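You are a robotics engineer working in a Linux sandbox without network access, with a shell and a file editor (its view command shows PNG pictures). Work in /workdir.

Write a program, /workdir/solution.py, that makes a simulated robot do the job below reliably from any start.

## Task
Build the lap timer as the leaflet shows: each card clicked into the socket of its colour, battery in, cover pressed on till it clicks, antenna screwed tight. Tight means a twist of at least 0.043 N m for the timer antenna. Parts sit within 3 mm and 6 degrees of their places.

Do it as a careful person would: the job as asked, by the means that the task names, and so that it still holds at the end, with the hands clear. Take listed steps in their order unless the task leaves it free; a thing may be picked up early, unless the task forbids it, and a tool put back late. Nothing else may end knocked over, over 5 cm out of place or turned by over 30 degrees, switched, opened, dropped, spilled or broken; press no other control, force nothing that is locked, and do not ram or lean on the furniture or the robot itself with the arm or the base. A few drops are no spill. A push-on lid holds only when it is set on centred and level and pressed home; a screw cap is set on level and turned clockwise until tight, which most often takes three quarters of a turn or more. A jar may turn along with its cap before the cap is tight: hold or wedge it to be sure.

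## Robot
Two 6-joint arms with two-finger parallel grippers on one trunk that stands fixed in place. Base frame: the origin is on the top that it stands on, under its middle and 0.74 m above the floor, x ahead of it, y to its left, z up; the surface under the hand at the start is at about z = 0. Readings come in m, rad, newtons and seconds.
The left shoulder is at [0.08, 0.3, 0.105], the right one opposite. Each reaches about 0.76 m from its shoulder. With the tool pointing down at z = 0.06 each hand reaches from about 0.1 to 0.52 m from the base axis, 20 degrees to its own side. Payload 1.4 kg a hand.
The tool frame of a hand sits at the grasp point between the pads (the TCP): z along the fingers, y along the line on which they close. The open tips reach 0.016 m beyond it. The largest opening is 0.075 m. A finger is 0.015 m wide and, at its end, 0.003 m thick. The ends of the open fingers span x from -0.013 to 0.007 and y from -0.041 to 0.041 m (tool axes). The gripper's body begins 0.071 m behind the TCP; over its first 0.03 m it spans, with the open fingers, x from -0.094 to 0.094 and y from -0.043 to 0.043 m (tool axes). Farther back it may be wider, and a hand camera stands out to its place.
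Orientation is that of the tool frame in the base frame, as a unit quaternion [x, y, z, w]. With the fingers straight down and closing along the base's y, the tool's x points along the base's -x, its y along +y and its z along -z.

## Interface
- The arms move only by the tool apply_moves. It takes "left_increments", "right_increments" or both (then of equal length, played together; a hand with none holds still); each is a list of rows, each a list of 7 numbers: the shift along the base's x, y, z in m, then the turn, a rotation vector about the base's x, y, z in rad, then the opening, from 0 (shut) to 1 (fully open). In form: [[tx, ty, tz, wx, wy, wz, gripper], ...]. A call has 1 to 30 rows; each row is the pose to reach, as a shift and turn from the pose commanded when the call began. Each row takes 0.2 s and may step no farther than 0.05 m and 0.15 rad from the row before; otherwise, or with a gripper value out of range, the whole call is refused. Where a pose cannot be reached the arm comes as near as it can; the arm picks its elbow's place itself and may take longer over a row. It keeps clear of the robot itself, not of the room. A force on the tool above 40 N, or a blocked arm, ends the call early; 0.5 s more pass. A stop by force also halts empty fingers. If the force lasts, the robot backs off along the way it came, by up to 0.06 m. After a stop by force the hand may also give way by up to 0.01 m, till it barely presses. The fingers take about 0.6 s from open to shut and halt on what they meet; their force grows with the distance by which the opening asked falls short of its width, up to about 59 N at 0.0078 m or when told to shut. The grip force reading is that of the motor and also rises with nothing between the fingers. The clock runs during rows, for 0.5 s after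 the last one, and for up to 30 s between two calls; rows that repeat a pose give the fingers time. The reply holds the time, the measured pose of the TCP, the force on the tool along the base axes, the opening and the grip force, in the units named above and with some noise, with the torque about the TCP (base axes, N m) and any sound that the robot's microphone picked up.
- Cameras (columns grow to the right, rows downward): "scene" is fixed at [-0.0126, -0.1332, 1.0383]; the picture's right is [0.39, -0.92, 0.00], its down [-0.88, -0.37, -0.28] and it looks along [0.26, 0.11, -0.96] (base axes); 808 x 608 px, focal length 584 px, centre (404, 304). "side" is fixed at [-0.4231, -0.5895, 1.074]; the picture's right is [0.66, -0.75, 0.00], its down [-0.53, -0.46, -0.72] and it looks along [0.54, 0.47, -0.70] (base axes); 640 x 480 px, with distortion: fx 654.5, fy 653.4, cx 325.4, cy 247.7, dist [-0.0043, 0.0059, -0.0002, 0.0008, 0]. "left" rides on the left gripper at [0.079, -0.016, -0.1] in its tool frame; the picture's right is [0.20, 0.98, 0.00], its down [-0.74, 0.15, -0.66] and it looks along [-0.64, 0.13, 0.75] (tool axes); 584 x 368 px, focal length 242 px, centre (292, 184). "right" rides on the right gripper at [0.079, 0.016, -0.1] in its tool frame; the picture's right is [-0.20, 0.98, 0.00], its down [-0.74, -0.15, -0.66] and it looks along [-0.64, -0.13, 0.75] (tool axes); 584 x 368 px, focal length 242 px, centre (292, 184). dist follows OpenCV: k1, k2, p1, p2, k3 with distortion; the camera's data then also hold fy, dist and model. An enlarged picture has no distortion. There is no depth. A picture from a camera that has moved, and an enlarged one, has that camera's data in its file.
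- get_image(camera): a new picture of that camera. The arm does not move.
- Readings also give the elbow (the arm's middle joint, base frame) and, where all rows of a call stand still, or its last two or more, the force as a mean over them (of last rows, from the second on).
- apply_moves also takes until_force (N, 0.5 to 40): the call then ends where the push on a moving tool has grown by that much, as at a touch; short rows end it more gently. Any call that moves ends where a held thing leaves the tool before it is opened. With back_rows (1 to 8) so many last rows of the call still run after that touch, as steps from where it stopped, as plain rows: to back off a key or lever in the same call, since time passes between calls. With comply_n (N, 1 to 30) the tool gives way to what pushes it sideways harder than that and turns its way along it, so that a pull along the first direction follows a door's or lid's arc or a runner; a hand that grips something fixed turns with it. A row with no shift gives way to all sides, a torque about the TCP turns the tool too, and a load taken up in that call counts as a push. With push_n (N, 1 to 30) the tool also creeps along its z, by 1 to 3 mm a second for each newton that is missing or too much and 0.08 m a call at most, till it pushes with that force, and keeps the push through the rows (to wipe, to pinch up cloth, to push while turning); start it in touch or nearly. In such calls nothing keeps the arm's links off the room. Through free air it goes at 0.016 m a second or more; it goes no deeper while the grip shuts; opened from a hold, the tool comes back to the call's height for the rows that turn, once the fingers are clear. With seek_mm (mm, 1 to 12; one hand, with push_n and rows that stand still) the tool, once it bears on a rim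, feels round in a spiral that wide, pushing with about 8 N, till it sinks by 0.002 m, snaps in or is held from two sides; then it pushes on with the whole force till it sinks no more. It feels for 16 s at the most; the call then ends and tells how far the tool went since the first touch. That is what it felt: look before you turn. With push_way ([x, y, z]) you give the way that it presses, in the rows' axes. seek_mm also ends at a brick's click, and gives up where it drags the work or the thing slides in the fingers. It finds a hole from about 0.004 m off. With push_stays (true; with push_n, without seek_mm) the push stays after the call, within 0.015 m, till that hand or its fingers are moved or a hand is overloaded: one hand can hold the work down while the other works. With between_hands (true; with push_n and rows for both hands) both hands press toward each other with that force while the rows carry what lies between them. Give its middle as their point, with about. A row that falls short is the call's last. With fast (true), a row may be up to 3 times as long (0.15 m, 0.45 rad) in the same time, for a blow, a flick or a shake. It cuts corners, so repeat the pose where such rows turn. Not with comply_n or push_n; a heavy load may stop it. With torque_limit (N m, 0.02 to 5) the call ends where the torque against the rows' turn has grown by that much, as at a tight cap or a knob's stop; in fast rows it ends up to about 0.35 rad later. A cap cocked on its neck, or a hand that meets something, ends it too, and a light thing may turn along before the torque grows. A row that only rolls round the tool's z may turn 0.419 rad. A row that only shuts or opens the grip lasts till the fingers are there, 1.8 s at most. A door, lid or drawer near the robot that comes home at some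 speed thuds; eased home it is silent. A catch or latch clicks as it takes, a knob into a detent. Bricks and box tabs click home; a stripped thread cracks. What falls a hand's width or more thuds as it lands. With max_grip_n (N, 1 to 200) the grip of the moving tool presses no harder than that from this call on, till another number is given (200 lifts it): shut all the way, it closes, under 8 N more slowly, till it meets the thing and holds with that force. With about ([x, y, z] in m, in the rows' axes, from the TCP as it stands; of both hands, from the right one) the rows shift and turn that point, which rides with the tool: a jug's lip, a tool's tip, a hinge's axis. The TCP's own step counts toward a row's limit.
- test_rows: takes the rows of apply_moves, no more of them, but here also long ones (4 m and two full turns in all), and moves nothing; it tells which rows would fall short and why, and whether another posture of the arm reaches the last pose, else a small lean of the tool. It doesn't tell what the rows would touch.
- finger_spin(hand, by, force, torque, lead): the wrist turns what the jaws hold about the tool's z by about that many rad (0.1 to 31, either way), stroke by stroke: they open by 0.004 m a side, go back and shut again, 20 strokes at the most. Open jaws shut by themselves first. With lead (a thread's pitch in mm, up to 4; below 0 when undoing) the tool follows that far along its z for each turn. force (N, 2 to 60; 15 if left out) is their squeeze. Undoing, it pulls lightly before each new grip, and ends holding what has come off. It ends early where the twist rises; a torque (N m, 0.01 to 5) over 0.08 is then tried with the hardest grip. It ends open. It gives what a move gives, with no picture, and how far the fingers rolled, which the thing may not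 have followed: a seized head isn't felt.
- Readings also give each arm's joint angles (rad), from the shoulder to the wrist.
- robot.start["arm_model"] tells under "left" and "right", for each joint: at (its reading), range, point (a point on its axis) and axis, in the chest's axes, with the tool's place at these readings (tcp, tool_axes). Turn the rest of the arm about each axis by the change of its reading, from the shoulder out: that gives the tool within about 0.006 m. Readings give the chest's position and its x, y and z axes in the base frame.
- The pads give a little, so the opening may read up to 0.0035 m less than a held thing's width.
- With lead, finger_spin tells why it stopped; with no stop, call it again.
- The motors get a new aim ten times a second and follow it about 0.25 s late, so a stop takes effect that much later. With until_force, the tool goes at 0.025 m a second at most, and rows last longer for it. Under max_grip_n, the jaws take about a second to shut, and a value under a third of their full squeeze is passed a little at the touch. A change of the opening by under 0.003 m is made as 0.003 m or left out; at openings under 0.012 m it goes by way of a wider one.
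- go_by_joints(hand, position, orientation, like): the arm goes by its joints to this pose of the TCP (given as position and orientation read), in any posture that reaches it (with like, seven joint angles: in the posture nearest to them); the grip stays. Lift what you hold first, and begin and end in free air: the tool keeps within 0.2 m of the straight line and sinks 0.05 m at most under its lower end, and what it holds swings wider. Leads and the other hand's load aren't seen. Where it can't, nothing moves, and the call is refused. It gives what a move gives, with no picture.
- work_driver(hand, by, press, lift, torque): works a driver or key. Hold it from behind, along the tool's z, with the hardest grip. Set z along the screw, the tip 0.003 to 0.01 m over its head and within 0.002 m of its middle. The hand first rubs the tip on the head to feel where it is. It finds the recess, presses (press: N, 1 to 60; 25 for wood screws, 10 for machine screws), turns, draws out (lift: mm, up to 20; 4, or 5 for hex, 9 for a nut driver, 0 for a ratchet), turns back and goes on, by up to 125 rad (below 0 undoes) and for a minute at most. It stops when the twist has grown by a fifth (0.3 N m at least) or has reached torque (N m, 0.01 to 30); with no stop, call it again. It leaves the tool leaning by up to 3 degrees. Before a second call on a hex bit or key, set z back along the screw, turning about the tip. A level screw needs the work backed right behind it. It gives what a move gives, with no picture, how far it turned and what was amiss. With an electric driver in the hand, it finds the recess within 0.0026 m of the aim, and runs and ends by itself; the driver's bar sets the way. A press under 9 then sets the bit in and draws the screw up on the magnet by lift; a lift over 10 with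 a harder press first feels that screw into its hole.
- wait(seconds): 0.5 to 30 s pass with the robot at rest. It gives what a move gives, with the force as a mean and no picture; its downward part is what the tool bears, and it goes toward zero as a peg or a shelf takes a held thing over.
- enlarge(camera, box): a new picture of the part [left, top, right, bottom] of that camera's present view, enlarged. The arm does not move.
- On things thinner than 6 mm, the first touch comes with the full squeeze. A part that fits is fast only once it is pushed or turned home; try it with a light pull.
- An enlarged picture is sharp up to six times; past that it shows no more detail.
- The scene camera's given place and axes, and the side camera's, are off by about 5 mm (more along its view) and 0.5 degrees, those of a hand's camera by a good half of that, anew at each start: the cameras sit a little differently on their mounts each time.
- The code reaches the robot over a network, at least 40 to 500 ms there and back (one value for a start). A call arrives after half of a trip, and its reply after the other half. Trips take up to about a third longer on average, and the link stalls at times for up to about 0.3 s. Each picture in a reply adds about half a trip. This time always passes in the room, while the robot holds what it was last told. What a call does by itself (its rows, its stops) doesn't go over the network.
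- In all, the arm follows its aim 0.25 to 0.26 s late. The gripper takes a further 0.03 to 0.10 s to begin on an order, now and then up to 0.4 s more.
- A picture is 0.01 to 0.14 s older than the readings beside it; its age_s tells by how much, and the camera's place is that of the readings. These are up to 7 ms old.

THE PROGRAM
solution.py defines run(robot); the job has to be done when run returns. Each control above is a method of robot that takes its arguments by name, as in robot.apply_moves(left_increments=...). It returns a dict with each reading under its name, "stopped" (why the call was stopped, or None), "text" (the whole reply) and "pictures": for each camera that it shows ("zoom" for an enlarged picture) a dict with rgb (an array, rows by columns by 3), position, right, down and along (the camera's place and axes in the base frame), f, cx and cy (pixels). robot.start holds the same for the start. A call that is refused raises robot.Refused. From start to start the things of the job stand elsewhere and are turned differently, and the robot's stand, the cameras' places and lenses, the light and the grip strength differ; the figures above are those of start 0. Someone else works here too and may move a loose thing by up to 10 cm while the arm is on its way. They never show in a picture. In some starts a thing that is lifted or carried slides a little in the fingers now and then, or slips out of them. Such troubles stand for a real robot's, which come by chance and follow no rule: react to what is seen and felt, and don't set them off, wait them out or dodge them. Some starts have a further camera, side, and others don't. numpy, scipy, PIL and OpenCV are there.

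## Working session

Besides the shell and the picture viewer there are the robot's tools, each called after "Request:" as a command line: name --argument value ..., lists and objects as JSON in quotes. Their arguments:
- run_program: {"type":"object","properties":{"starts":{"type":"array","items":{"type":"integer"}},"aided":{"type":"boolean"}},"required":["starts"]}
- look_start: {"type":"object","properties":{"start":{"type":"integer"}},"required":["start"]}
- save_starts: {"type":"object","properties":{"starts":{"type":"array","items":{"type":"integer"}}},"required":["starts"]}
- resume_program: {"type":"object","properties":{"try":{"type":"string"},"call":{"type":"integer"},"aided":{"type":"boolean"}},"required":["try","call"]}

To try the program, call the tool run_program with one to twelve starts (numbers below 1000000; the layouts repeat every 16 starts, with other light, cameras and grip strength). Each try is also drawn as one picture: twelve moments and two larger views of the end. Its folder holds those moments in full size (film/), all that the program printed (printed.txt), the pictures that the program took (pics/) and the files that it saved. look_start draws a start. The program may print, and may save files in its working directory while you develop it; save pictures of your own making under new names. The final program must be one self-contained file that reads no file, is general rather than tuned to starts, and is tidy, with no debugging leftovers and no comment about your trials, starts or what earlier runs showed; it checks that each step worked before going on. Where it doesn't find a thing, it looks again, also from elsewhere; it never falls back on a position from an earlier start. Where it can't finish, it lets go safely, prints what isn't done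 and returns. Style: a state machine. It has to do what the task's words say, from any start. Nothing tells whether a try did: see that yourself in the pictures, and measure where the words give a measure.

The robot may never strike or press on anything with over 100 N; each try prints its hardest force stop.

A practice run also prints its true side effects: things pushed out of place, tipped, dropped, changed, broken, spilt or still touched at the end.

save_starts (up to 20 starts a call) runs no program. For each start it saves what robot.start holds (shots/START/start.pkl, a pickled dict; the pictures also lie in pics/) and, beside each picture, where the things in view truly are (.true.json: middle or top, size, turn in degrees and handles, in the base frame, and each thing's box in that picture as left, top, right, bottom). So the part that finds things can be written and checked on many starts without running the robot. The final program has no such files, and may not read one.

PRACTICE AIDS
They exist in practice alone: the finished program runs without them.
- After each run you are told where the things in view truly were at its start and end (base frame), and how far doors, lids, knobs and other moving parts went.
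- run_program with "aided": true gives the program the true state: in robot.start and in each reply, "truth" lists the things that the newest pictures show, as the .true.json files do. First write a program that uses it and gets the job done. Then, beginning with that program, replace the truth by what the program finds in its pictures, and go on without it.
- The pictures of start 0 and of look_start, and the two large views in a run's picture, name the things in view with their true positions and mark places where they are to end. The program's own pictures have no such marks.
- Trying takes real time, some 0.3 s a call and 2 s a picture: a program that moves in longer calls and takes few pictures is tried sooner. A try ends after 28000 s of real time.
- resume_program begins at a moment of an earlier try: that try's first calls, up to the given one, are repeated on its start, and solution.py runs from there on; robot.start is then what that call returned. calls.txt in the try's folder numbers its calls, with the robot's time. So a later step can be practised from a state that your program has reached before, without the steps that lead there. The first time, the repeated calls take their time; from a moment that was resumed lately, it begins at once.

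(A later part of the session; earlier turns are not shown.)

```bash
cd /workdir; cat src/p3*.py src/p4*.py
```

```text
# ------------------------------------------------------------------------------------------ things

CARD_COLOURS = ('red', 'yellow', 'green', 'blue', 'white')
SOCKET_TOP = 20.6
STUD_X = -109.5


def socket_x(colour):
    return -66.8 + 26 * CARD_COLOURS.index(colour)


def half_width(colour):
    return 18.5 if colour == 'white' else 15


def walls(x, y, z, thickness, paint, radius):
    """Four walls round the opening x by y."""
    long = (x[0] - thickness, x[1] + thickness)
    return [box(*spans, z, paint, radius) for spans in (
        (long, (y, y + thickness)), (long, (-y, -y - thickness)),
        ((x[0], long[0]), (-y, y)), ((x[1], long[1]), (-y, y)))]


def timer_shape():
    """The fixed base. Its x runs from the antenna's stud to the battery bay."""
    solids = [box((-130.4, 130.4), (-37.8, 37.8), (0, 4), 'grey', .3),
              box((-84.8, 103.1), (-22.1, 22.1), (4, 11), 'board', outlined=False),
              box((-121.8, -89.6), (-15.8, 15.8), (4, 7.3), 'black', .5),
              box((107.8, 121.8), (-15.8, 15.8), (4, 7.3), 'black', .5),
              lathe([(7.7, 7.8), (7.7, 17.4)], 'black', .5, STUD_X),
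              lathe([(5, 17.9), (5, 21)], 'gold', x=STUD_X, outlined=False),
              lathe([(3, 21), (3, 26)], 'gold', x=STUD_X, outlined=False)]
    solids += walls((-84.8, 103.1), 22.1, (4, 16.5), 4.8, 'black', .8)
    solids += walls((-84.8, 103.1), 22.1, (11, SOCKET_TOP), 1.7, 'black', .3)
    for colour in CARD_COLOURS:
        x, y = socket_x(colour), half_width(colour) + .1
        solids.append(box((x - 5.1, x + 5.1), (-y, y), (11, SOCKET_TOP), colour, .5))
    for end, inward in ((52.2, 1), (99.1, -1)):
        solids.append(box((end, end - 2 * inward), (-14.6, 14.6), (11, 19.7), 'black', .2))
        solids += [box((end, end + 12 * inward), (12.6 * s, 14.6 * s), (11, 19.7), 'black', .2) for s in (1, -1)]
    return Shape(solids)


def rig_shape():
    """The thrust rig of the next job: a yellow guard over a dark plate."""
    ring = [(66 * np.cos(a), 66 * np.sin(a)) for a in np.arange(17) * np.pi / 8]
    bars = [Solid([(x * k, y * k, z) for x, y in pair for k in (.94, 1.05) for z in (2, 8)], 'yellow', outlined=False)
            for pair in zip(ring, ring[1:])]
    return Shape(bars + [box((-72, 72), (-104, 104), (-100, -94), 'black', outlined=False)])


def yaws(step, span=360):
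    return [turn(Z, angle * DEG) for angle in np.arange(0, span, step)]


class Thing:
    """Something on the bench. Blocks are boxes (x, y, z spans) that the hands must keep out of; it rests
    in one of the attitudes with its origin at the height."""

    def __init__(self, name, shape, blocks, attitudes, height, cell):
        self.name, self.shape, self.attitudes = name, shape, attitudes
        self.blocks, self.height, self.cell = np.array(blocks, float) * MM, height * MM, cell * MM
        self.size = 2 * np.linalg.norm(shape.corners, axis=1).max()
        self.pose = None


class Part(Thing):
    """A thing to be fitted. Seats are its equally good final poses on the timer, which it first touches when
    it is engage mm short of them. The fingertips reach bite mm below its top; squeeze and push are in newtons.
    Tumbled are the attitudes that it may have after a fall."""

    def __init__(self, kind, *thing, seats, engage, bite, squeeze, push, tumbled=()):
        super().__init__(*thing)
        self.kind, self.seats, self.engage, self.bite = kind, seats, engage, bite
        self.squeeze, self.push, self.tumbled = squeeze, push, list(tumbled)
        self.fitted = self.fallen = False
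        self.low, self.high = self.blocks[:, :, 0].min(0), self.blocks[:, :, 1].max(0)


def make_card(colour):
    """The card's x points to its connector and its z out of a labelled face."""
    y, label = half_width(colour), 'black' if colour == 'white' else 'grey'
    shape = Shape([box((-13.5, 13.5), (-y, y), (-5.5, 5.5), colour, 1.3),
                   box((-3.5, 10.4), (4 - y, y - 4), (5.3, 5.7), label),
                   box((-3.5, 10.4), (4 - y, y - 4), (-5.3, -5.7), label),
                   box((13.5, 20.9), (3 - y, y - 3), (-2, 2), 'green' if colour != 'green' else 'gold', outlined=False)])
    blocks = [((-13.5, 13.5), (-y, y), (-5.5, 5.5)), ((13.5, 20.9), (3 - y, y - 3), (-2, 2))]
    raised = [turn(axis, angle * DEG) for axis, angles in ((X, (30, 60, 90, -30, -60)), (Y, (30, 60, 90, -30, -60, -90))) for angle in angles]
    return Part('card', f'{colour} card', shape, blocks, yaws(15), 5.5, 2, engage=7.4, bite=9.5, squeeze=30, push=20,
                seats=[shift(socket_x(colour), 0, SOCKET_TOP + 13.5) @ turn(Y, 90 * DEG)],
                tumbled=[shift(z=8) @ yaw @ lean for yaw in yaws(20) for lean in raised])


def make_battery():
    shape = Shape([box((-23, 23), (-12, 12), (-11, 11), 'purple', 2),
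                   box((-7, 7), (-12.2, 12.2), (-11.2, 11.2), 'white', 0)])
    return Part('battery', 'battery', shape, [((-23, 23), (-12, 12), (-11, 11))], yaws(15, 180), 11, 2.5,
                engage=8.7, bite=11, squeeze=35, push=12, seats=[shift(75.65, 0, 22) @ yaw for yaw in yaws(180)])


def make_cover():
    vents = [box((x - 1.5, x + 1.5), (-16, 16), (18.3, 18.7), 'black') for k in range(6) for x in (51.5 + 7 * k, -51.5 - 7 * k)]
    shape = Shape([box((-99, 99), (-27, 27), (-18.5, 18.5), 'orange', 1)] + vents)
    return Part('cover', 'cover', shape, [((-99, 99), (-27, 27), (-18.5, 18.5))], yaws(5, 180), 18.5, 4,
                engage=4.1, bite=22, squeeze=30, push=22, seats=[shift(9.1, 0, 35) @ yaw for yaw in yaws(180)])


def make_antenna():
    shape = Shape([lathe([(2.55, 19), (8.3, 25)], 'black'), lathe([(5.8, 24.5), (5.8, 38.5)], 'black', 2.5),
                   lathe([(2.55, -26), (2.55, 19)], 'black'),
                   lathe([(6.2, -40.5), (6.2, -28.5)], 'gold', .5), lathe([(6, -28), (3, -25)], 'gold')])
    return Part('antenna', 'antenna', shape, [((-8.3, 8.3), (-8.3, 8.3), (-41, 41))], [np.eye(4)], 45, 1.5,
                engage=5, bite=17, squeeze=25, push=3, seats=[shift(STUD_X, 0, 62) @ yaw for yaw in yaws(20)])


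def make_timer():
    blocks = [((-130.4, 130.4), (-37.8, 37.8), (0, 4)), ((-122, 122), (-15.8, 15.8), (4, 7.3)),
              ((-89.6, 107.8), (-26.9, 26.9), (4, SOCKET_TOP)), ((STUD_X - 8.2, STUD_X + 8.2), (-8.2, 8.2), (4, 26))]
    return Thing('timer', timer_shape(), blocks, yaws(5, 180), 0, 5)


def make_holder():
    blocks = [((-112, 112), (-26, 26), (0, 4)), ((-100, 100), (-19, 19), (4, 13))]
    return Thing('holder', Shape([box((-112.3, 112.3), (-25.7, 25.7), (0, 4), 'grey', .5)]), blocks, yaws(5, 180), 0, 5)


def make_rig():
    blocks = [((-74, 74), (-106, 106), (-100, -70)), ((-70, 70), (-94, 94), (-70, 24))]
    return Thing('thrust rig', rig_shape(), blocks, [np.eye(4)], 100, 4)


def make_leaflet():
    """A sheet that leans back from its foot."""
    sheet = Solid([(x + k, y, z) for x, z in ((0, 0), (50, 110)) for y in (-210, 210) for k in (0, 2)], 'grey')
    blocks = [((.42 * z - 4, 200), (-218, 218), (z, z + 55)) for z in range(0, 275, 55)]
    return Thing('leaflet', Shape([sheet]), blocks, [turn(Z, a * DEG) for a in range(-12, 13, 3)], 0, 8)


def finger_solids(width):
    """Both fingers in the tool frame, for an opening in metres."""
    levels = [(14.7, -5.3, 7.5, 0, 3), (-10, -24.3, 8.3, 0, 6.4), (-40, -53, 9.2, 2.5, 17.5), (-68, -88, 11, 4, 30)]
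    solids = []
    for side in (1, -1):
        rings = [[(x, side * (width / 2 / MM + y), z) for x, y in ((back, inner), (front, inner), (front - 1, outer), (back / 2, outer))]
                 for z, back, front, inner, outer in levels]
        solids += [Solid(rings[k] + rings[k + 1], 'black', outlined=k < 2) for k in range(3)]
    return solids


def hand_shape(width):
    return Shape(finger_solids(width) + [box((-90, 8), (-55, 55), (-200, -68), 'black', outlined=False)])


# -------------------------------------------------------------------------------------------- arms

LIMITS = np.array([(-2.583, 3.019), (-1.536, 2.059), (.035, 3.054), (-1.536, 1.536), (.035, 3.107), (-2.059, 2.059)])
STICTION = np.array([4, 10, 9, 4, 6, 6]) * 1e-3  # how far each joint trails its aim, rad
REST = np.array([-.8, -.6, 1.9, 1.2, 1.57, 0])
FULL_OPENING = 75 * MM
ELBOW_ROOM = 32 * MM  # the robot keeps its arms about this far apart by itself
TIPS = 16  # mm from the tool's origin to the fingertips
STAND = np.array([((-52, 52), (-52, 52), (0, 60)), ((-45, 45), (-45, 45), (0, 900))]
                 + [((10, 110), (y - 112, y + 112), (0, 35)) for y in (300, -300)]) * MM


class Trouble(Exception):
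    """A step did not work out."""


class Blocked(Trouble):
    """A hand met something before it got where it should."""


def hand_balls(width, sign):
    """Balls (x, y, z, radius) that fill the hand, in the tool frame."""
    balls = [(x, y * max(25, width / 2 / MM + 8), -86, 22) for x in (-75, -45, -15) for y in (-1, 0, 1)]
    balls += [(-44, 0, -125, 38), (-44, 0, -170, 38),
              (92, -16 * sign, -106, 22), (55, -10 * sign, -108, 14), (22, -5 * sign, -108, 14)]
    for z in (14.5, 9, 3, -4, -12, -22, -34, -50):
        back, front, thick = (np.interp(z, (-68, -40, -10, 14.5), edge)
                              for edge in ((-88, -53, -24.3, -6), (11, 9.2, 8.3, 7.5), (28, 17, 6.4, 3)))
        balls += [(x, side * (width / MM + thick) / 2, z, thick / 2) for side in (1, -1)
                  for x in np.linspace(back + thick / 2, front - thick / 2, 4)]
    return np.array(balls) * MM


def surface(thing):
    """Points all over a thing's blocks, in its own frame."""
    return np.array([point for spans in thing.blocks for point in itertools.product(
        *(np.linspace(*span, 2 + int(np.ptp(span) / (20 * MM))) for span in spans))])


def gaps_to_things(balls, things):
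    """How near the balls come to the robot's stand and to each of the things, up to 0.1 m."""
    gaps, balls = [], balls.reshape(-1, 4)
    for pose, blocks in [(np.eye(4), STAND)] + [(thing.pose, thing.blocks) for thing in things]:
        local, low, high = carry(inv(pose), balls[:, :3]), blocks[..., 0], blocks[..., 1]
        near = np.all((local > low.min(0) - .1) & (local < high.max(0) + .1), 1)
        outside = np.maximum(low[:, None] - local[near], local[near] - high[:, None])
        gaps.append(np.min(np.linalg.norm(np.maximum(outside, 0), axis=-1) + np.minimum(outside.max(-1), 0) - balls[near, 3], initial=.1))
    return gaps


def as_balls(points):
    return np.pad(points, ((0, 0), (0, 1)))


def gap_between(these, those):
    """The least gap between two sets of balls, posture by posture."""
    a, b = these[..., :3], np.swapaxes(those[..., :3], 1, 2)
    squares = np.sum(a ** 2, 2, keepdims=True) - 2 * a @ b + np.sum(b ** 2, 1, keepdims=True)
    return (np.sqrt(np.maximum(squares, 0)) - these[..., 3:] - those[:, None, :, 3]).min()


class Arm:
    """One arm. Joint angles are in terms of its readings. Poses are true ones, through the joints' offsets and
    a correction: that of its stand, or one that its camera has found for the place where the hand is at work."""

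    def __init__(self, robot, side, things):
        self.robot, self.side, self.things = robot, side, things
        self.sign = 1 if side == 'left' else -1
        self.other, self.rng = None, np.random.default_rng(0)
        self.offsets, self.stand, self.correction = np.zeros(6), np.eye(4), np.eye(4)
        self.held, self.in_hand, self.held_width = None, None, 0
        self.read(robot.start)
        self.mount = inv(self.forward(self.joints)) @ camera_pose(robot.start['pictures'][side])
        self.aim, self.opening, self.adrift, self.heard = self.joints, FULL_OPENING, True, ''

    # Kinematics

    def links(self, q):
        q = np.moveaxis(q, -1, 0)
        upper = shift(60, 300 * self.sign, 105) @ turn(Z, -self.sign * q[0]) @ shift(20) @ turn(Y, q[1])
        fore = upper @ shift(z=264) @ turn(Y, q[2])
        wrist = fore @ shift(-60, 0, 245) @ turn(Y, q[3])
        cuff = wrist @ shift(z=73.9) @ turn(X, -self.sign * (q[4] - np.pi / 2))
        return upper, fore, wrist, cuff @ turn(Z, -self.sign * q[5]) @ shift(44, 0, 166.3)

    def forward(self, q):
        return self.links(q)[-1]

    def inverse(self, pose):
        cuff = pose[:3, 3] - pose[:3, :3] @ (44 * MM, 0, 166.3 * MM) - (.06, .3 * self.sign, .105)
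        swing = np.arctan2(cuff[Y], cuff[X])
        axes = turn(Z, -swing) @ pose
        pitch, yaw = np.arctan2(axes[X, Z], axes[Z, Z]) % (2 * np.pi), np.arcsin(np.clip(-axes[Y, Z], -1, 1))
        axes = turn(X, -yaw) @ turn(Y, -pitch) @ axes
        out, up = np.hypot(*cuff[:2]) - .02 - .0739 * np.sin(pitch), cuff[Z] - .0739 * np.cos(pitch)
        upper, fore = .264, np.hypot(.06, .245)
        cosine = (out ** 2 + up ** 2 - upper ** 2 - fore ** 2) / (2 * upper * fore)
        bend = np.arccos(np.clip(cosine, -1, 1))
        shoulder = np.arctan2(out, up) - np.arctan2(fore * np.sin(bend), upper + fore * np.cos(bend))
        elbow = bend + np.arctan2(.06, .245) if cosine < .97 else np.nan
        return np.array([-self.sign * swing, shoulder, elbow, pitch - shoulder - elbow,
                         np.pi / 2 - self.sign * yaw, -self.sign * np.arctan2(axes[Y, X], axes[X, X])])

    def solve(self, poses, spare=.05):
        """Joint angles for true poses, or None if one is out of reach."""
        found = []
        for pose in poses:
            found.append(self.inverse(inv(self.correction) @ pose) - self.offsets)
            if not self.spare(found[-1]) >= spare:
                return None
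        return np.array(found)

    @staticmethod
    def spare(q):
        return np.minimum(q - LIMITS[:, 0], LIMITS[:, 1] - q).min()

    @property
    def tool(self):
        return self.correction @ self.forward(self.joints + self.offsets)

    # Keeping clear

    def balls(self, qs, opening=None):
        """Balls (x, y, z, radius), for each posture, that fill the hand with its load, the forearm and the upper arm."""
        upper, fore, wrist, tool = self.correction @ np.array(self.links(np.atleast_2d(qs) + self.offsets))
        hand = hand_balls(opening or max(self.opening, self.width), self.sign)
        if self.held:
            hand = np.vstack([hand, as_balls(carry(self.in_hand, surface(self.held)))])
        post = np.tile(shift(60, 300 * self.sign), (len(tool), 1, 1))
        groups = ([(tool, hand)],
                  [(wrist, [(0, 0, z, .046) for z in (0, .04, .074)]),
                   (fore, [(0, 0, 0, .055)] + [(-.06, 0, z, .042) for z in (.04, .09, .14, .19)])],
                  [(upper, [(0, 0, z, .05) for z in (.05, .09, .13, .17, .21)]), (post, [(0, 0, z, .066) for z in (.03, .07, .105)])])
        return [np.concatenate([np.dstack([carry(link, np.array(balls)[:, :3]), np.tile(np.array(balls)[:, 3], (len(link), 1))])
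                                for link, balls in group], 1) for group in groups]

    def gaps(self, qs, opening=None, ignore=(), alone=False):
        """The least gaps, over some postures, to each thing, the bench, the arm itself and the other arm.
        The bench counts as lying a little deeper than it does, the other arm as thicker."""
        hand, forearm, upper_arm = self.balls(qs, opening)
        balls = np.hstack([hand, forearm])
        things = [thing for thing in self.things
                  if thing.pose is not None and thing not in (self.held, self.other.held, *ignore)]
        to_other = 1 if alone else gap_between(balls, np.hstack(self.other.balls(self.other.joints))) - ELBOW_ROOM
        return np.r_[gaps_to_things(balls, things), (balls[..., Z] - balls[..., 3]).min() + 4 * MM, gap_between(hand, upper_arm), to_other]

    def clearance(self, qs, **options):
        return self.gaps(qs, **options).min()

    def spaced(self, way, step, angle=.12):
        """Postures along a chain of them, at most a step and an angle of the tool apart."""
        postures = []
        for a, b in zip(way, way[1:]):
            shares = np.linspace(0, 1, 25)
            tools = self.forward(a + shares[:, None] * (b - a))
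            lengths = np.linalg.norm(np.diff(tools[:, :3, 3], axis=0), axis=1) / step
            angles = np.linalg.norm(np.diff(tools[:, :3, :3], axis=0), axis=(1, 2)) / np.sqrt(2) / angle
            effort = np.r_[0, np.cumsum(np.max([lengths, angles, np.full(24, np.abs(b - a).max() / 24 / .15)], 0) + 1e-6)]
            marks = np.linspace(0, effort[-1], int(effort[-1]) + 2)[1:]
            postures += list(a + np.interp(marks, effort, shares)[:, None] * (b - a))
        return np.array(postures)

    def route(self, goal):
        """A chain of postures to the goal that keeps clear of everything known."""
        start, rng = self.joints, self.rng
        at_ends = self.gaps([start, goal]) - MM
        need = np.minimum(at_ends, np.r_[np.full(len(at_ends) - 3, 20), 45, 10, 20] * MM)
        if self.clearance(goal, alone=True) < MM or self.clearance(goal) < MM - ELBOW_ROOM:
            raise Trouble(f'the {self.side} hand has no room where it should go')
        for attempt in range(600):
            shares = [[]] + [[.5], [.05], [.95], [.1, .9], [.3, .7]] * 120
            spread = .05 + attempt / 900
            bias = np.array([0, -1, 0, 0, 0, 0]) * spread
            stops = [np.clip(start + share * (goal - start) + bias + rng.normal(0, spread, 6) * (.7, .6, .6, .6, .4, .4),
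                             LIMITS[:, 0] + .05, LIMITS[:, 1] - .05) for share in shares[attempt]]
            way = [start, *stops, goal]
            if all(np.all(self.gaps(self.spaced(way, *fineness)) >= need) for fineness in ((.06, .5), (.01, .1))):
                return way
        raise Trouble(f'there is no free way for the {self.side} hand')

    # Moving

    def read(self, reply):
        self.reply = reply
        pose = frame(Rotation.from_quat(reply[f'{self.side}_orientation']).as_matrix(), reply[f'{self.side}_position'])
        self.joints, self.width = self.inverse(pose), reply[f'{self.side}_width']

    def take(self, reply, freely=True):
        """Takes in a reply. Unless the arm ran freely, its aim is no longer known exactly."""
        self.read(reply)
        self.heard += ''.join(line for line in reply['text'].splitlines() if line.startswith('heard'))
        if not freely or reply['stopped']:
            self.aim, self.adrift = self.joints, True
        if self.held and self.opening == 0 and self.width < min(self.held_width - 5 * MM, self.held_width / 2):
            part, self.held = self.held, None
            part.pose, part.fallen = None, True
            raise Trouble(f'the {part.name} slipped from the {self.side} hand')

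    def play(self, qs, **options):
        """Runs through postures as rows. Tells why it stopped early, if it did."""
        for first in range(0, len(qs), 30):
            origin, batch = self.forward(self.aim), np.array(qs[first:first + 30])
            rows = [[*(pose[:3, 3] - origin[:3, 3]).tolist(),
                     *Rotation.from_matrix(pose[:3, :3] @ origin[:3, :3].T).as_rotvec().tolist(),
                     float(min(self.opening / FULL_OPENING, 1))] for pose in self.forward(batch)]
            reply = self.robot.apply_moves(**{f'{self.side}_increments': rows}, **options)
            self.aim = batch[-1]
            self.take(reply, freely='push_n' not in options)
            if reply['stopped']:
                return reply['stopped']
        return None

    def grip(self, opening, **options):
        self.opening = opening
        self.play([self.aim] * (7 if opening == 0 else 2), **options)

    def jump(self, q):
        """Goes straight by the joints, which also makes the aim known again."""
        pose = self.forward(q)
        self.take(self.robot.go_by_joints(hand=self.side, position=pose[:3, 3].tolist(), like=np.insert(q, 2, 0).tolist(),
                                          orientation=Rotation.from_matrix(pose[:3, :3]).as_quat().tolist()))
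        self.aim, self.adrift = q, False

    def travel(self, goal):
        """Goes to a posture through free air."""
        for _ in range(2):
            if self.adrift:
                with contextlib.suppress(self.robot.Refused):
                    self.jump(np.clip(self.joints, LIMITS[:, 0] + .02, LIMITS[:, 1] - .02))
            stopped = self.play(self.spaced([self.aim] + self.route(goal)[1:], .025 if self.held else .04))
            if stopped:
                raise Trouble(f'the {self.side} arm was stopped: {stopped}')
            if np.abs(self.joints - goal).max() < .05:
                return
            self.adrift = True
        raise Trouble(f'the {self.side} arm did not get where it should')

    def rest(self, swing=REST[0]):
        """Folds up out of the way."""
        goal = np.r_[swing, REST[1:]]
        if np.abs(self.joints - goal).max() > .05:
            self.travel(goal)
        self.correction = self.stand

    def line(self, target, step):
        start = self.tool
        distance, angle = apart(start, target)
        count = int(max(distance / step, angle / .08)) + 1
        qs = self.solve([blend(start, target, k / count) for k in range(1, count + 1)], spare=.005)
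        if qs is None:
            raise Trouble(f'the {self.side} hand cannot reach')
        return qs

    def glide(self, target, step=8 * MM, **options):
        """Goes straight to a pose, each joint's aim running ahead by what its friction holds back."""
        qs = self.line(target, step)
        way, lead = qs[-1] - self.joints, self.aim - self.joints
        wanted = np.where(lead * np.sign(way) > .6 * STICTION, np.clip(lead, -2 * STICTION, 2 * STICTION),
                          .8 * STICTION * np.sign(way))
        qs = np.where(np.abs(way) > .0015, qs + wanted, qs - way + .3 * np.clip(lead, -STICTION, STICTION))
        return self.play(list(self.spaced([self.aim, qs[0]], .04)) + list(qs[1:]), **options)

    def settle(self, target, tolerance=MM, point=np.eye(4)):
        """Glides until the readings put a point of the tool within the tolerance."""
        for _ in range(10):
            distance, angle = apart(self.tool @ point, target @ point)
            if distance < tolerance and angle < tolerance / (60 * MM):
                return
            stopped = self.glide(target)
            if stopped:
                raise Trouble(f'the {self.side} hand was stopped: {stopped}')
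            tolerance *= 1.05
        if apart(self.tool, target)[0] > 4 * MM:
            raise Blocked(f'the {self.side} hand is blocked')
```

```bash
cd /workdir; cat src/p5*.py src/p6*.py
```

```text
# -------------------------------------------------------------------------------------------- eyes

BENCH_AREA = ((-.06, -.48), (.58, .56))
NOTHING = Fit(None, 0., 0)


def better(*fits):
    return max(fits, key=lambda one: one.quality)


class Camera:
    """A fixed camera, or the one that rides on an arm."""

    def __init__(self, robot, name, arms, arm=None):
        self.robot, self.name, self.arms, self.arm = robot, name, arms, arm
        self.sample = robot.start['pictures'][name]
        self.gains = white_balance([self.sample])
        self.correction, self.anchored = np.eye(4), False
        self.stated_mount = arm and arm.mount

    @property
    def pose(self):
        return self.arm.tool @ self.arm.mount if self.arm else self.correction @ camera_pose(self.sample)

    def look(self, points=None):
        """A view of all that the camera sees, or one enlarged on some points."""
        size = np.array(self.sample['rgb'].shape[1::-1])
        middle, half = size / 2, size / 2
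        if points is not None:
            seen = carry(inv(self.pose), points)
            pixels = self.sample['f'] * seen[:, :2] / np.maximum(seen[:, 2:], 10 * MM) + (self.sample['cx'], self.sample['cy'])
            low, high = np.clip([pixels.min(0), pixels.max(0)], 0, size)
            half = size / 2 * max(((high - low) / size).max(), 1 / 6)
            middle = np.clip((low + high) / 2, half, size - half)
        corners = [int(round(k)) for k in (*(middle - half), *(middle + half))]
        picture = self.robot.enlarge(camera=self.name, box=corners)['pictures']['zoom']
        if self.arm:
            self.arm.joints = self.arm.inverse(camera_pose(picture) @ inv(self.stated_mount))
        into = inv(self.pose)
        screens = [(hand_shape(arm.width), into @ arm.tool, MM if arm is self.arm else 3 * MM) for arm in self.arms]
        balls = np.hstack([balls for arm in self.arms if arm is not self.arm for balls in arm.balls(arm.joints)[1:]])[0]
        return View(picture, self.gains, self.pose, screens, np.c_[carry(into, balls[:, :3]), .8 * balls[:, 3]])


def surroundings(thing, pose, margin):
    """Points that frame a thing with a margin."""
    return (carry(pose, thing.shape.corners)[:, None] + margin * np.vstack([np.eye(3)[:2], -np.eye(3)[:2]])).reshape(-1, 3)


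def vantages(arm, point, distances, bearings=(-180, 180), elevations=(35, 85), count=50):
    """Free postures in which the arm's camera has a point in view beyond its fingertips."""
    rng, found = arm.rng, []
    for _ in range(6000):
        ray = turn(Z, rng.uniform(*bearings) * DEG) @ turn(Y, -(90 + rng.uniform(*elevations)) * DEG)
        camera = frame(origin=point) @ ray @ turn(Z, rng.uniform(-np.pi, np.pi)) @ frame(origin=(0, 0, -rng.uniform(*distances)))
        tool = camera @ turn(X, -rng.uniform(18, 26) * DEG) @ inv(arm.mount)
        qs = arm.solve([tool], spare=.15) if tool[Z, Z] < -.3 and tool[Z, 3] > 70 * MM else None
        if qs is not None and arm.clearance(qs) > 22 * MM:
            found.append(qs[0])
            if len(found) == count:
                break
    return found


class Eyes:
    """Finds and measures things, and calibrates the cameras and arms on the timer's base."""

    def __init__(self, robot, arms, timer, things):
        self.arms, self.timer, self.things = arms, timer, things
        self.fixed = [Camera(robot, name, arms) for name in ('scene', 'side') if name in robot.start['pictures']]
        self.on = {arm: Camera(robot, arm.side, arms, arm) for arm in arms}
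        self.overview = None

    # Finding

    def examine(self, camera, thing, guess, slack, fallen=False):
        """Looks closely for a thing that rests within the slack of a guess. A fallen one may lie anyhow."""
        view = camera.look(surroundings(thing, guess, slack + 6 * MM))
        region, is_part = (guess[:2, 3] - slack, guess[:2, 3] + slack), isinstance(thing, Part)
        depth = 2 + 8 * np.linalg.norm(view.pose[:3, 3] - guess[:3, 3])
        lean = 8 if is_part else .5
        below = guess[Z, 3] - thing.height if camera.arm and fallen else 0

        def matched(pose):
            return fit([view], thing.shape, pose, (7, 7, depth, lean, lean, 8), 1.8 * thing.cell / MM, enough=.85 if is_part else 0)

        starts = [pose for _, pose in search(view, thing.shape, region, thing.height + below, thing.attitudes, thing.cell / 2)]
        if thing is self.timer:
            starts += [pose @ turn(Z, np.pi) for pose in starts]
        best = better(NOTHING, *map(matched, starts))
        if best.quality < .8 and camera.arm:
            best = better(best, matched(guess))
        if best.quality < .8 and fallen and thing.tumbled:
            for attitudes in np.array_split(np.array(thing.tumbled).reshape(18, -1, 4, 4), 4, axis=1):
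                for _, pose in search(view, thing.shape, region, thing.height + below, attitudes.reshape(-1, 4, 4), thing.cell / 2):
                    best = better(best, matched(pose))
        if best.support < 25:
            return NOTHING
        return best if camera.arm or thing is self.timer else best._replace(pose=self.set_down(thing, best.pose, view.pose[:3, 3]))

    def set_down(self, thing, pose, eye):
        """Slides a pose along the line of sight until the thing rests on the bench or on top of another one."""
        level = levelled(pose, pose[Z, 3])
        pose = level if apart(level, pose)[1] < 5 * DEG else pose
        points, ray = carry(pose, surface(thing)), (pose[:3, 3] - eye) / (eye[Z] - pose[Z, 3])
        others = [other for other in self.things if other is not thing and other.pose is not None]
        moves = [ray * (points[:, Z].min() - height * MM) for height in range(0, 50, 2)]
        gaps = np.array([min(gaps_to_things(as_balls(points + move), others)) for move in moves])
        on_top = gaps[0] < -5 * MM and getattr(thing, 'fallen', False)
        return frame(origin=moves[np.argmax(gaps > -MM) if on_top else 0]) @ pose

    def spot(self, camera, view, thing):
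        """Tries the likeliest places in a wide view. Tells whether the thing was found."""
        best, enough, fallen = NOTHING, .4 if thing is self.timer else .6, getattr(thing, 'fallen', False)
        for _, guess in search(view, thing.shape, BENCH_AREA, thing.height, thing.attitudes, thing.cell, 5, .4 * thing.size):
            best = better(best, self.examine(camera, thing, guess, 12 * MM, fallen))
            if best.quality > enough + .15:
                break
        if best.quality > enough:
            thing.pose = best.pose
        return best.quality > enough

    def outlooks(self, thorough):
        """Gives one camera after another, moving the arms so that each sees something new."""
        for swing in (REST[0], .3):
            for arm in self.arms:
                arm.rest(swing)
            yield from self.fixed
        for arm in self.arms if thorough else ():
            arm.other.rest()
            for x, y in itertools.product((.12, .38), (.05, .25, .45)):
                for q in vantages(arm, (x, y * arm.sign, 0), (.25, .32), elevations=(55, 90), count=1):
                    arm.travel(q)
                    yield self.on[arm]

    def find(self, things, thorough=True):
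        """Looks for things until all are found. Gives those that are not."""
        for camera in self.outlooks(thorough) if things else ():
            view = camera.look()
            things = [thing for thing in things if not self.spot(camera, view, thing)]
            if not things:
                break
        return things

    def find_obstacles(self):
        """Adds the thrust rig and the leaflets to the things."""
        view = self.overview
        for make, region, count, least in ((make_rig, ((.1, -.6), (.5, .6)), 1, .08), (make_leaflet, ((.35, -.7), (.7, .5)), 2, .15)):
            kind = make()
            for score, pose in search(view, kind.shape, region, kind.height, kind.attitudes, kind.cell, count, .35):
                if score > least:
                    refined = fit([view], kind.shape, pose, (10, 10, .1, .1, .1, 3), 20, enough=0)
                    self.things.append(make())
                    self.things[-1].pose = refined.pose if refined.quality > .3 else pose

    def look_over(self, parts=()):
        """Folds the arms away and looks over the bench. Gives the parts that have moved since the last such look."""
        for arm in self.arms:
            arm.rest()
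        before, view = self.overview, self.fixed[0].look()
        self.overview, moved = view, []
        for part in parts:
            pixels = view.pixel(carry(inv(view.pose) @ part.pose, .8 * surface(part)))[None]
            if np.mean(np.linalg.norm(view.colours(pixels) - before.colours(pixels), axis=-1) > 40) > .1:
                moved.append(part)
        return moved

    # Calibrating

    def anchor_fixed(self):
        """Corrects the fixed cameras so that they show the timer level on the bench, all in one place."""
        self.timer.pose = levelled(self.timer.pose, 0)
        for camera in self.fixed:
            seen = self.examine(camera, self.timer, self.timer.pose, 30 * MM)
            if seen.quality > .4 and seen.support > 200 and apart(seen.pose, self.timer.pose)[1] < 5 * DEG:
                camera.correction, camera.anchored = self.timer.pose @ inv(seen.pose) @ camera.correction, True

    def find_fingers(self, arm):
        """Corrects where the hand's camera sits by the outline of the open fingers."""
        camera = self.on[arm]
        close = camera.look(carry(arm.tool, [(0, y, z) for y in (-.055, .055) for z in (-.035, .025)]))
        views = [View(camera.sample, camera.gains, camera.stated_mount), close]
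        close.pose, close.screens = camera.stated_mount, []
        result = fit(views, Shape(finger_solids(FULL_OPENING)), np.eye(4), (3, 3, 3, .25, .25, .25), enough=.7)
        if result.quality > .4:
            arm.mount = inv(result.pose) @ camera.stated_mount

    def calibrate(self):
        """Shows the timer to each hand from varied postures, and solves for the errors of joints and cameras."""
        first, sightings, mounts = self.timer.pose, [], {arm: arm.mount for arm in self.arms}
        for arm in self.arms:
            arm.other.rest()
            choice = vantages(arm, first[:3, 3], (.2, .28 if arm.sign > 0 else .38))
            chosen = []
            while choice and len(chosen) < 7:
                novelty = [min([np.linalg.norm(q - used) for used in chosen], default=-np.linalg.norm(q - arm.joints)) for q in choice]
                chosen.append(choice.pop(int(np.argmax(novelty))))
            for k in range(len(chosen)):
                with contextlib.suppress(Trouble):
                    arm.travel(chosen.pop(int(np.argmin([np.linalg.norm(q - arm.joints) for q in chosen]))))
                if k == 0:
                    self.find_fingers(arm)
                    mounts[arm] = arm.mount
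                seen = self.sight_timer(self.on[arm])
                if seen is not None:
                    sightings.append((arm, arm.joints, seen))
                    self.adjust(first, mounts, sightings)
            if sum(sighting[0] is arm for sighting in sightings) < 3:
                raise Trouble(f'the {arm.side} camera hardly sees the timer')

    def sight_timer(self, camera):
        """The timer's pose in a hand camera that is not calibrated yet, or None."""
        timer, middle = self.timer, self.timer.pose[:2, 3]
        view = camera.look(surroundings(timer, timer.pose, 25 * MM))
        attitudes = [frame(timer.pose[:3, :3]) @ turn(Z, angle * DEG) for angle in range(-8, 9, 2)]
        guesses = [pose for _, pose in search(view, timer.shape, (middle - .05, middle + .05), 0, attitudes, 2.5 * MM)]
        for guess in guesses + [timer.pose]:
            seen = fit([view], timer.shape, guess, (10, 10, 10, 2.5, 2.5, 2.5), 8, enough=.5)
            if seen.quality > .5 and seen.support > 150:
                return inv(view.pose) @ seen.pose
        return None

    def adjust(self, timer, mounts, sightings):
        """Sets each arm's joint offsets, camera mount and stand so that all its sightings show the timer in place."""
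        doubts = np.r_[np.repeat([.03, .0006, .005], (6, 3, 3)), .012, .012, .004, .005, .005, .012]
        arm = sightings[-1][0]

        def misfits(scaled):
            errors = scaled * doubts
            arm.offsets, arm.mount, arm.stand = errors[:6], twist(errors[6:12]) @ mounts[arm], twist(errors[12:])
            return np.concatenate([scaled] + [
                untwist(inv(timer) @ arm.stand @ arm.forward(q + arm.offsets) @ arm.mount @ seen)
                / (np.repeat([.8 * MM, .25 * DEG], 3) * np.linalg.norm(seen[:3, 3]) / .22) for by, q, seen in sightings if by is arm])

        misfits(least_squares(misfits, np.zeros(len(doubts)), loss='soft_l1', f_scale=2, xtol=1e-4, ftol=1e-4).x)
        arm.correction = arm.stand

    # Measuring

    @staticmethod
    def doubt_in(arm):
        """How a part may sit in the fingers, which centre it and square it along the line they close on."""
        closing = np.abs(arm.in_hand[Y, :3]) > .7
        return np.r_[np.where(closing, 1, 4), np.where(closing, 7, 1.5)]

    def measure_held(self, arm):
        """Brings up to date how a part sits in the fingers."""
        part, guess = arm.held, arm.tool @ arm.in_hand
        view = self.on[arm].look(surroundings(part, guess, 10 * MM))
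        seen = fit([view], part.shape, arm.tool @ arm.in_hand, self.doubt_in(arm))
        if seen.quality > .4 and seen.support > 20:
            arm.in_hand = inv(arm.tool) @ seen.pose

    def measure_at_timer(self, part, guess, doubt):
        """Fits a part near the timer. Each arm is first corrected so that its camera shows the timer in place."""
        fitted = [(thing.shape, thing.pose) for thing in self.things if getattr(thing, 'fitted', False) and thing is not part]
        seat = self.timer.pose @ part.seats[0]
        points = np.vstack([surroundings(part, guess, 10 * MM), surroundings(part, shift(z=-15) @ seat, 25 * MM)])
        views = [camera.look(points) for camera in self.fixed if camera.anchored and part.kind in ('cover', 'antenna')]
        for arm in self.arms:
            if np.abs(arm.joints - REST).max() < .1:
                continue
            view = self.on[arm].look(points)
            seen = fit([view], self.timer.shape, self.timer.pose, (3, 3, 3, .5, .5, .5), others=fitted + [(part.shape, guess)], enough=.45)
            if seen.quality > .3 and seen.support > 30:
                arm.correction = self.timer.pose @ inv(seen.pose) @ arm.correction
                view.pose = self.on[arm].pose
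                views.append(view)
        guess = next((arm.tool @ arm.in_hand for arm in self.arms if arm.held), guess)
        return fit(views, part.shape, guess, doubt, others=fitted + [(self.timer.shape, self.timer.pose)], enough=.7)


# ------------------------------------------------------------------------------------------- plans

DOWN = turn(Y, np.pi)
HOVER = 40  # mm above a grip from which the hand looks and comes down
FACE_GRIP = frame(np.array([(0, -1, 0), (0, 0, -1), (1, 0, 0)]).T, (-13.5 * MM, -MM, 0))  # the left tool on a card
MEETING = frame(Rotation.from_rotvec((.50, .41, -.41)).as_matrix(), (.31, .02, 0))  # a card that both hands reach well
STANDOFF = 45  # mm between the hands before and after a card changes over

# Tool is where the hand closes, on a part of that width; direct tells that the part need not be laid down again.
Grip = namedtuple('Grip', 'score arm tool in_hand width opening direct')


def stroke(pose, heights):
    return [shift(z=height) @ pose for height in heights]


def lead_in(part):
    """How high above its seat a part is carried in, mm."""
    return 25 if part.kind == 'antenna' else 48


class Planner:
    """Chooses grips and places that the arms reach without touching anything else."""

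    def __init__(self, left, right, timer, things):
        self.left, self.right, self.timer, self.things = left, right, timer, things
        self.rng, self.avoided = np.random.default_rng(0), []

    def avoid(self, grip):
        """Counts against a grip that has not worked."""
        self.avoided.append(grip)

    def seat_for(self, part, in_hand):
        """The seat that the left hand reaches best with a part held like this, or None."""
        options = []
        for seat in part.seats:
            tool = self.timer.pose @ seat @ inv(in_hand)
            qs = self.left.solve(stroke(tool, (-3, lead_in(part))), spare=.04)
            if qs is not None and (part.kind != 'antenna' or tool[:3, X] @ self.timer.pose[:3, X] < .3):
                options.append((-np.abs(qs[:, 5]).max(), seat))
        return self.timer.pose @ max(options, key=lambda option: option[0])[1] if options else None

    def is_direct(self, arm, part, in_hand):
        upright, across = -in_hand[Z, Z], abs(in_hand[Y, Y]) > .9
        if part.kind == 'card' and arm is self.right:
            return across and abs(upright) > .8 and in_hand[X, X] < -.8 and in_hand[Z, X] < .1
        if part.kind == 'card':
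            return in_hand[Z, X] > .9 and abs(in_hand[Y, Z]) > .9 and self.seat_for(part, in_hand) is not None
        square = upright > (.997 if part.kind == 'antenna' else .95) and (across or part.kind == 'antenna')
        return arm is self.left and square and abs(in_hand[X, 3]) < 12 * MM and self.seat_for(part, in_hand) is not None

    @staticmethod
    def tool_poses(part, pose, plain):
        """Ways to close on a resting part from above: (cost, tool, the part's pose once held, width)."""
        level = levelled(pose, pose[Z, 3])
        leans = apart(level, pose)[1] > 4 * DEG
        up = np.abs(level[Z, :3]).argmax()
        low, high = part.blocks[0].T
        bite = min(part.bite * MM, high[up] - low[up] - 1.5 * MM)
        slides = {'card': (4.5,), 'cover': (0,) if plain else (0, -30, 30)}.get(part.kind, (0,))
        for base, yaw in itertools.product((pose, level) if leans else (level,), yaws(20 if part.kind == 'antenna' else 90)):
            axes = base[:3, :3] @ level[:3, :3].T @ (turn(Z, heading(level, up)) @ yaw @ DOWN)[:3, :3]
            closing = np.abs(axes[:, Y] @ base[:3, :3]).argmax()
            width = (part.high - part.low)[closing]
            if width > FULL_OPENING - 12 * MM:
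                continue
            for slide, tilt, rise in itertools.product(slides, (0,) if plain else (0, -12, 12, -24, 24, -34, 34), (0,) if plain else (0, 2, 4)):
                middle = (part.low + part.high) / 2
                if closing != X and up != X:
                    middle[X] = slide * MM
                pad = frame(axes, carry(base, middle)) @ turn(Y, tilt * DEG)
                reach = max(6.7 * np.cos(tilt * DEG) + 6.5 * abs(np.sin(tilt * DEG)), TIPS - 9) * MM
                lift = (part.high - part.low)[up] / 2 - bite + reach + rise * MM
                tool = frame(origin=-lift * axes[:, Z]) @ pad @ shift(-1, 0, -9)
                cost = .04 * abs(tilt) + .6 * rise + .03 * abs(slide) + .7 * (closing == X and part.kind != 'antenna') + leans * (base is level)
                yield cost, tool, base, width

    def grips(self, part, pose, arms, plain=False, direct_only=False):
        found = []
        for cost, tool, base, width in self.tool_poses(part, pose, plain):
            for arm in arms:
                qs = arm.solve(stroke(tool, (0, 8, 20, HOVER)))
                direct = qs is not None and self.is_direct(arm, part, inv(tool) @ base)
                if qs is None or direct_only and not direct:
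                    continue
                for gap, extra in ((7 * MM, 0), (3.5 * MM, 1)):
                    room = arm.clearance(qs, opening=width + 2 * gap, ignore=[part], alone=True) / MM
                    room = min(room, arm.clearance(qs[-1], opening=width + 2 * gap, ignore=[part], alone=True) / MM / 3)
                    if room > .5:
                        score = min(room, 5) + min(arm.spare(qs), .2) * 5 - cost - extra + 4 * direct * (room > 1.2)
                        found.append(Grip(score, arm, tool, inv(tool) @ base, width, width + 2 * gap, direct))
                    if room > 4:
                        break
        return found

    def best_grip(self, part):
        """The best grip, with a leaning toward one that a hand is already over."""
        def merit(grip):
            distance, angle = apart(grip.arm.tool, shift(z=HOVER) @ grip.tool)
            tried = sum(other.arm is grip.arm and np.all(np.less(apart(other.tool, grip.tool), (15 * MM, 10 * DEG))) for other in self.avoided)
            return grip.score + (distance < 30 * MM and angle < 20 * DEG) - 3 * tried

        grips = self.grips(part, part.pose, (self.left, self.right))
        if not grips:
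            raise Trouble(f'no hand can get at the {part.name}')
        return max(grips, key=merit)

    def free_place(self, arm):
        """Where the arm can set down what it holds so that it can be taken up directly: the tool's pose."""
        part, rng, options = arm.held, self.rng, []
        others = [thing for thing in self.things if thing.pose is not None and thing is not part]
        resting = frame(levelled(DOWN @ arm.in_hand, 0)[:3, :3])
        topples = part.kind == 'card' and abs(resting[Z, Z]) < .5
        if topples:
            resting = turn(X, 40 * DEG) @ resting
        resting[Z, 3] = -carry(resting, surface(part))[:, Z].min()
        for attempt in range(3000):
            place = frame(origin=(rng.uniform(.1, .42), rng.uniform(-.2, .2), 0))
            pose = place @ turn(Z, rng.uniform(-np.pi, np.pi)) @ resting
            tool = pose @ inv(arm.in_hand)
            room = min(gaps_to_things(as_balls(carry(pose, surface(part))), others))
            qs = arm.solve(stroke(tool, (0, 15, HOVER)), spare=.1) if room > (30 if topples else 12) * MM else None
            if qs is None or arm.clearance(qs[1:], alone=True) < 8 * MM:
                continue
            grips = [] if topples else self.grips(part, pose, (self.left, self.right), plain=True, direct_only=True)
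            merit = max((grip.score for grip in grips), default=-20 * abs(place[Y, 3]))
            options.append((merit + 50 * min(room, .04) - 2 * apart(tool, arm.tool)[0], tool))
            if len(options) > 150 or len(options) > 40 and max(option[0] for option in options) > 10:
                break
        if not options:
            raise Trouble(f'there is no place to lay the {part.name} down')
        return max(options, key=lambda option: option[0])[1]

    def meeting(self):
        """Postures of the right and the left arm for passing the card that the right hand holds."""
        left, right, rng, options = self.left, self.right, self.rng, []
        for _ in range(1500):
            card = shift(*rng.uniform((-60, -70, 65), (40, 70, 130))) @ MEETING @ twist(np.r_[0, 0, 0, rng.normal(0, .25, 3)])
            giving, taking = card @ inv(right.in_hand), card @ FACE_GRIP
            rights = right.solve([giving, giving @ shift(z=-STANDOFF)], spare=.1)
            lefts = left.solve([taking @ shift(z=-STANDOFF), taking], spare=.1)
            if rights is None or lefts is None or min(right.clearance(rights, alone=True), left.clearance(lefts, alone=True)) < 18 * MM:
                continue
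            options.append((min(right.spare(rights), left.spare(lefts), .3) - 3 * card[Z, 3], rights[0], lefts[0]))
            if len(options) == 60:
                break
        if not options:
            raise Trouble('there is no room for the hands to meet')
        return max(options, key=lambda option: option[0])[1:]

    def lookout(self, part, seat):
        """A posture from which the right camera sees a seat from the battery's end, or None."""
        if part.kind == 'antenna':
            return None
        bearing = heading(self.timer.pose, Z) / DEG
        found = vantages(self.right, seat[:3, 3], (.18, .45), (bearing - 35, bearing + 35), (28, 42), count=60)
        busy = np.hstack(self.left.balls(self.left.solve(stroke(seat @ inv(self.left.in_hand), (0, 35)), spare=0)))
        found = [q for q in found if gap_between(busy, np.hstack(self.right.balls(q))) > ELBOW_ROOM + 20 * MM]
        return min(found, key=lambda q: apart(self.right.forward(q) @ self.right.mount, seat)[0], default=None)
```

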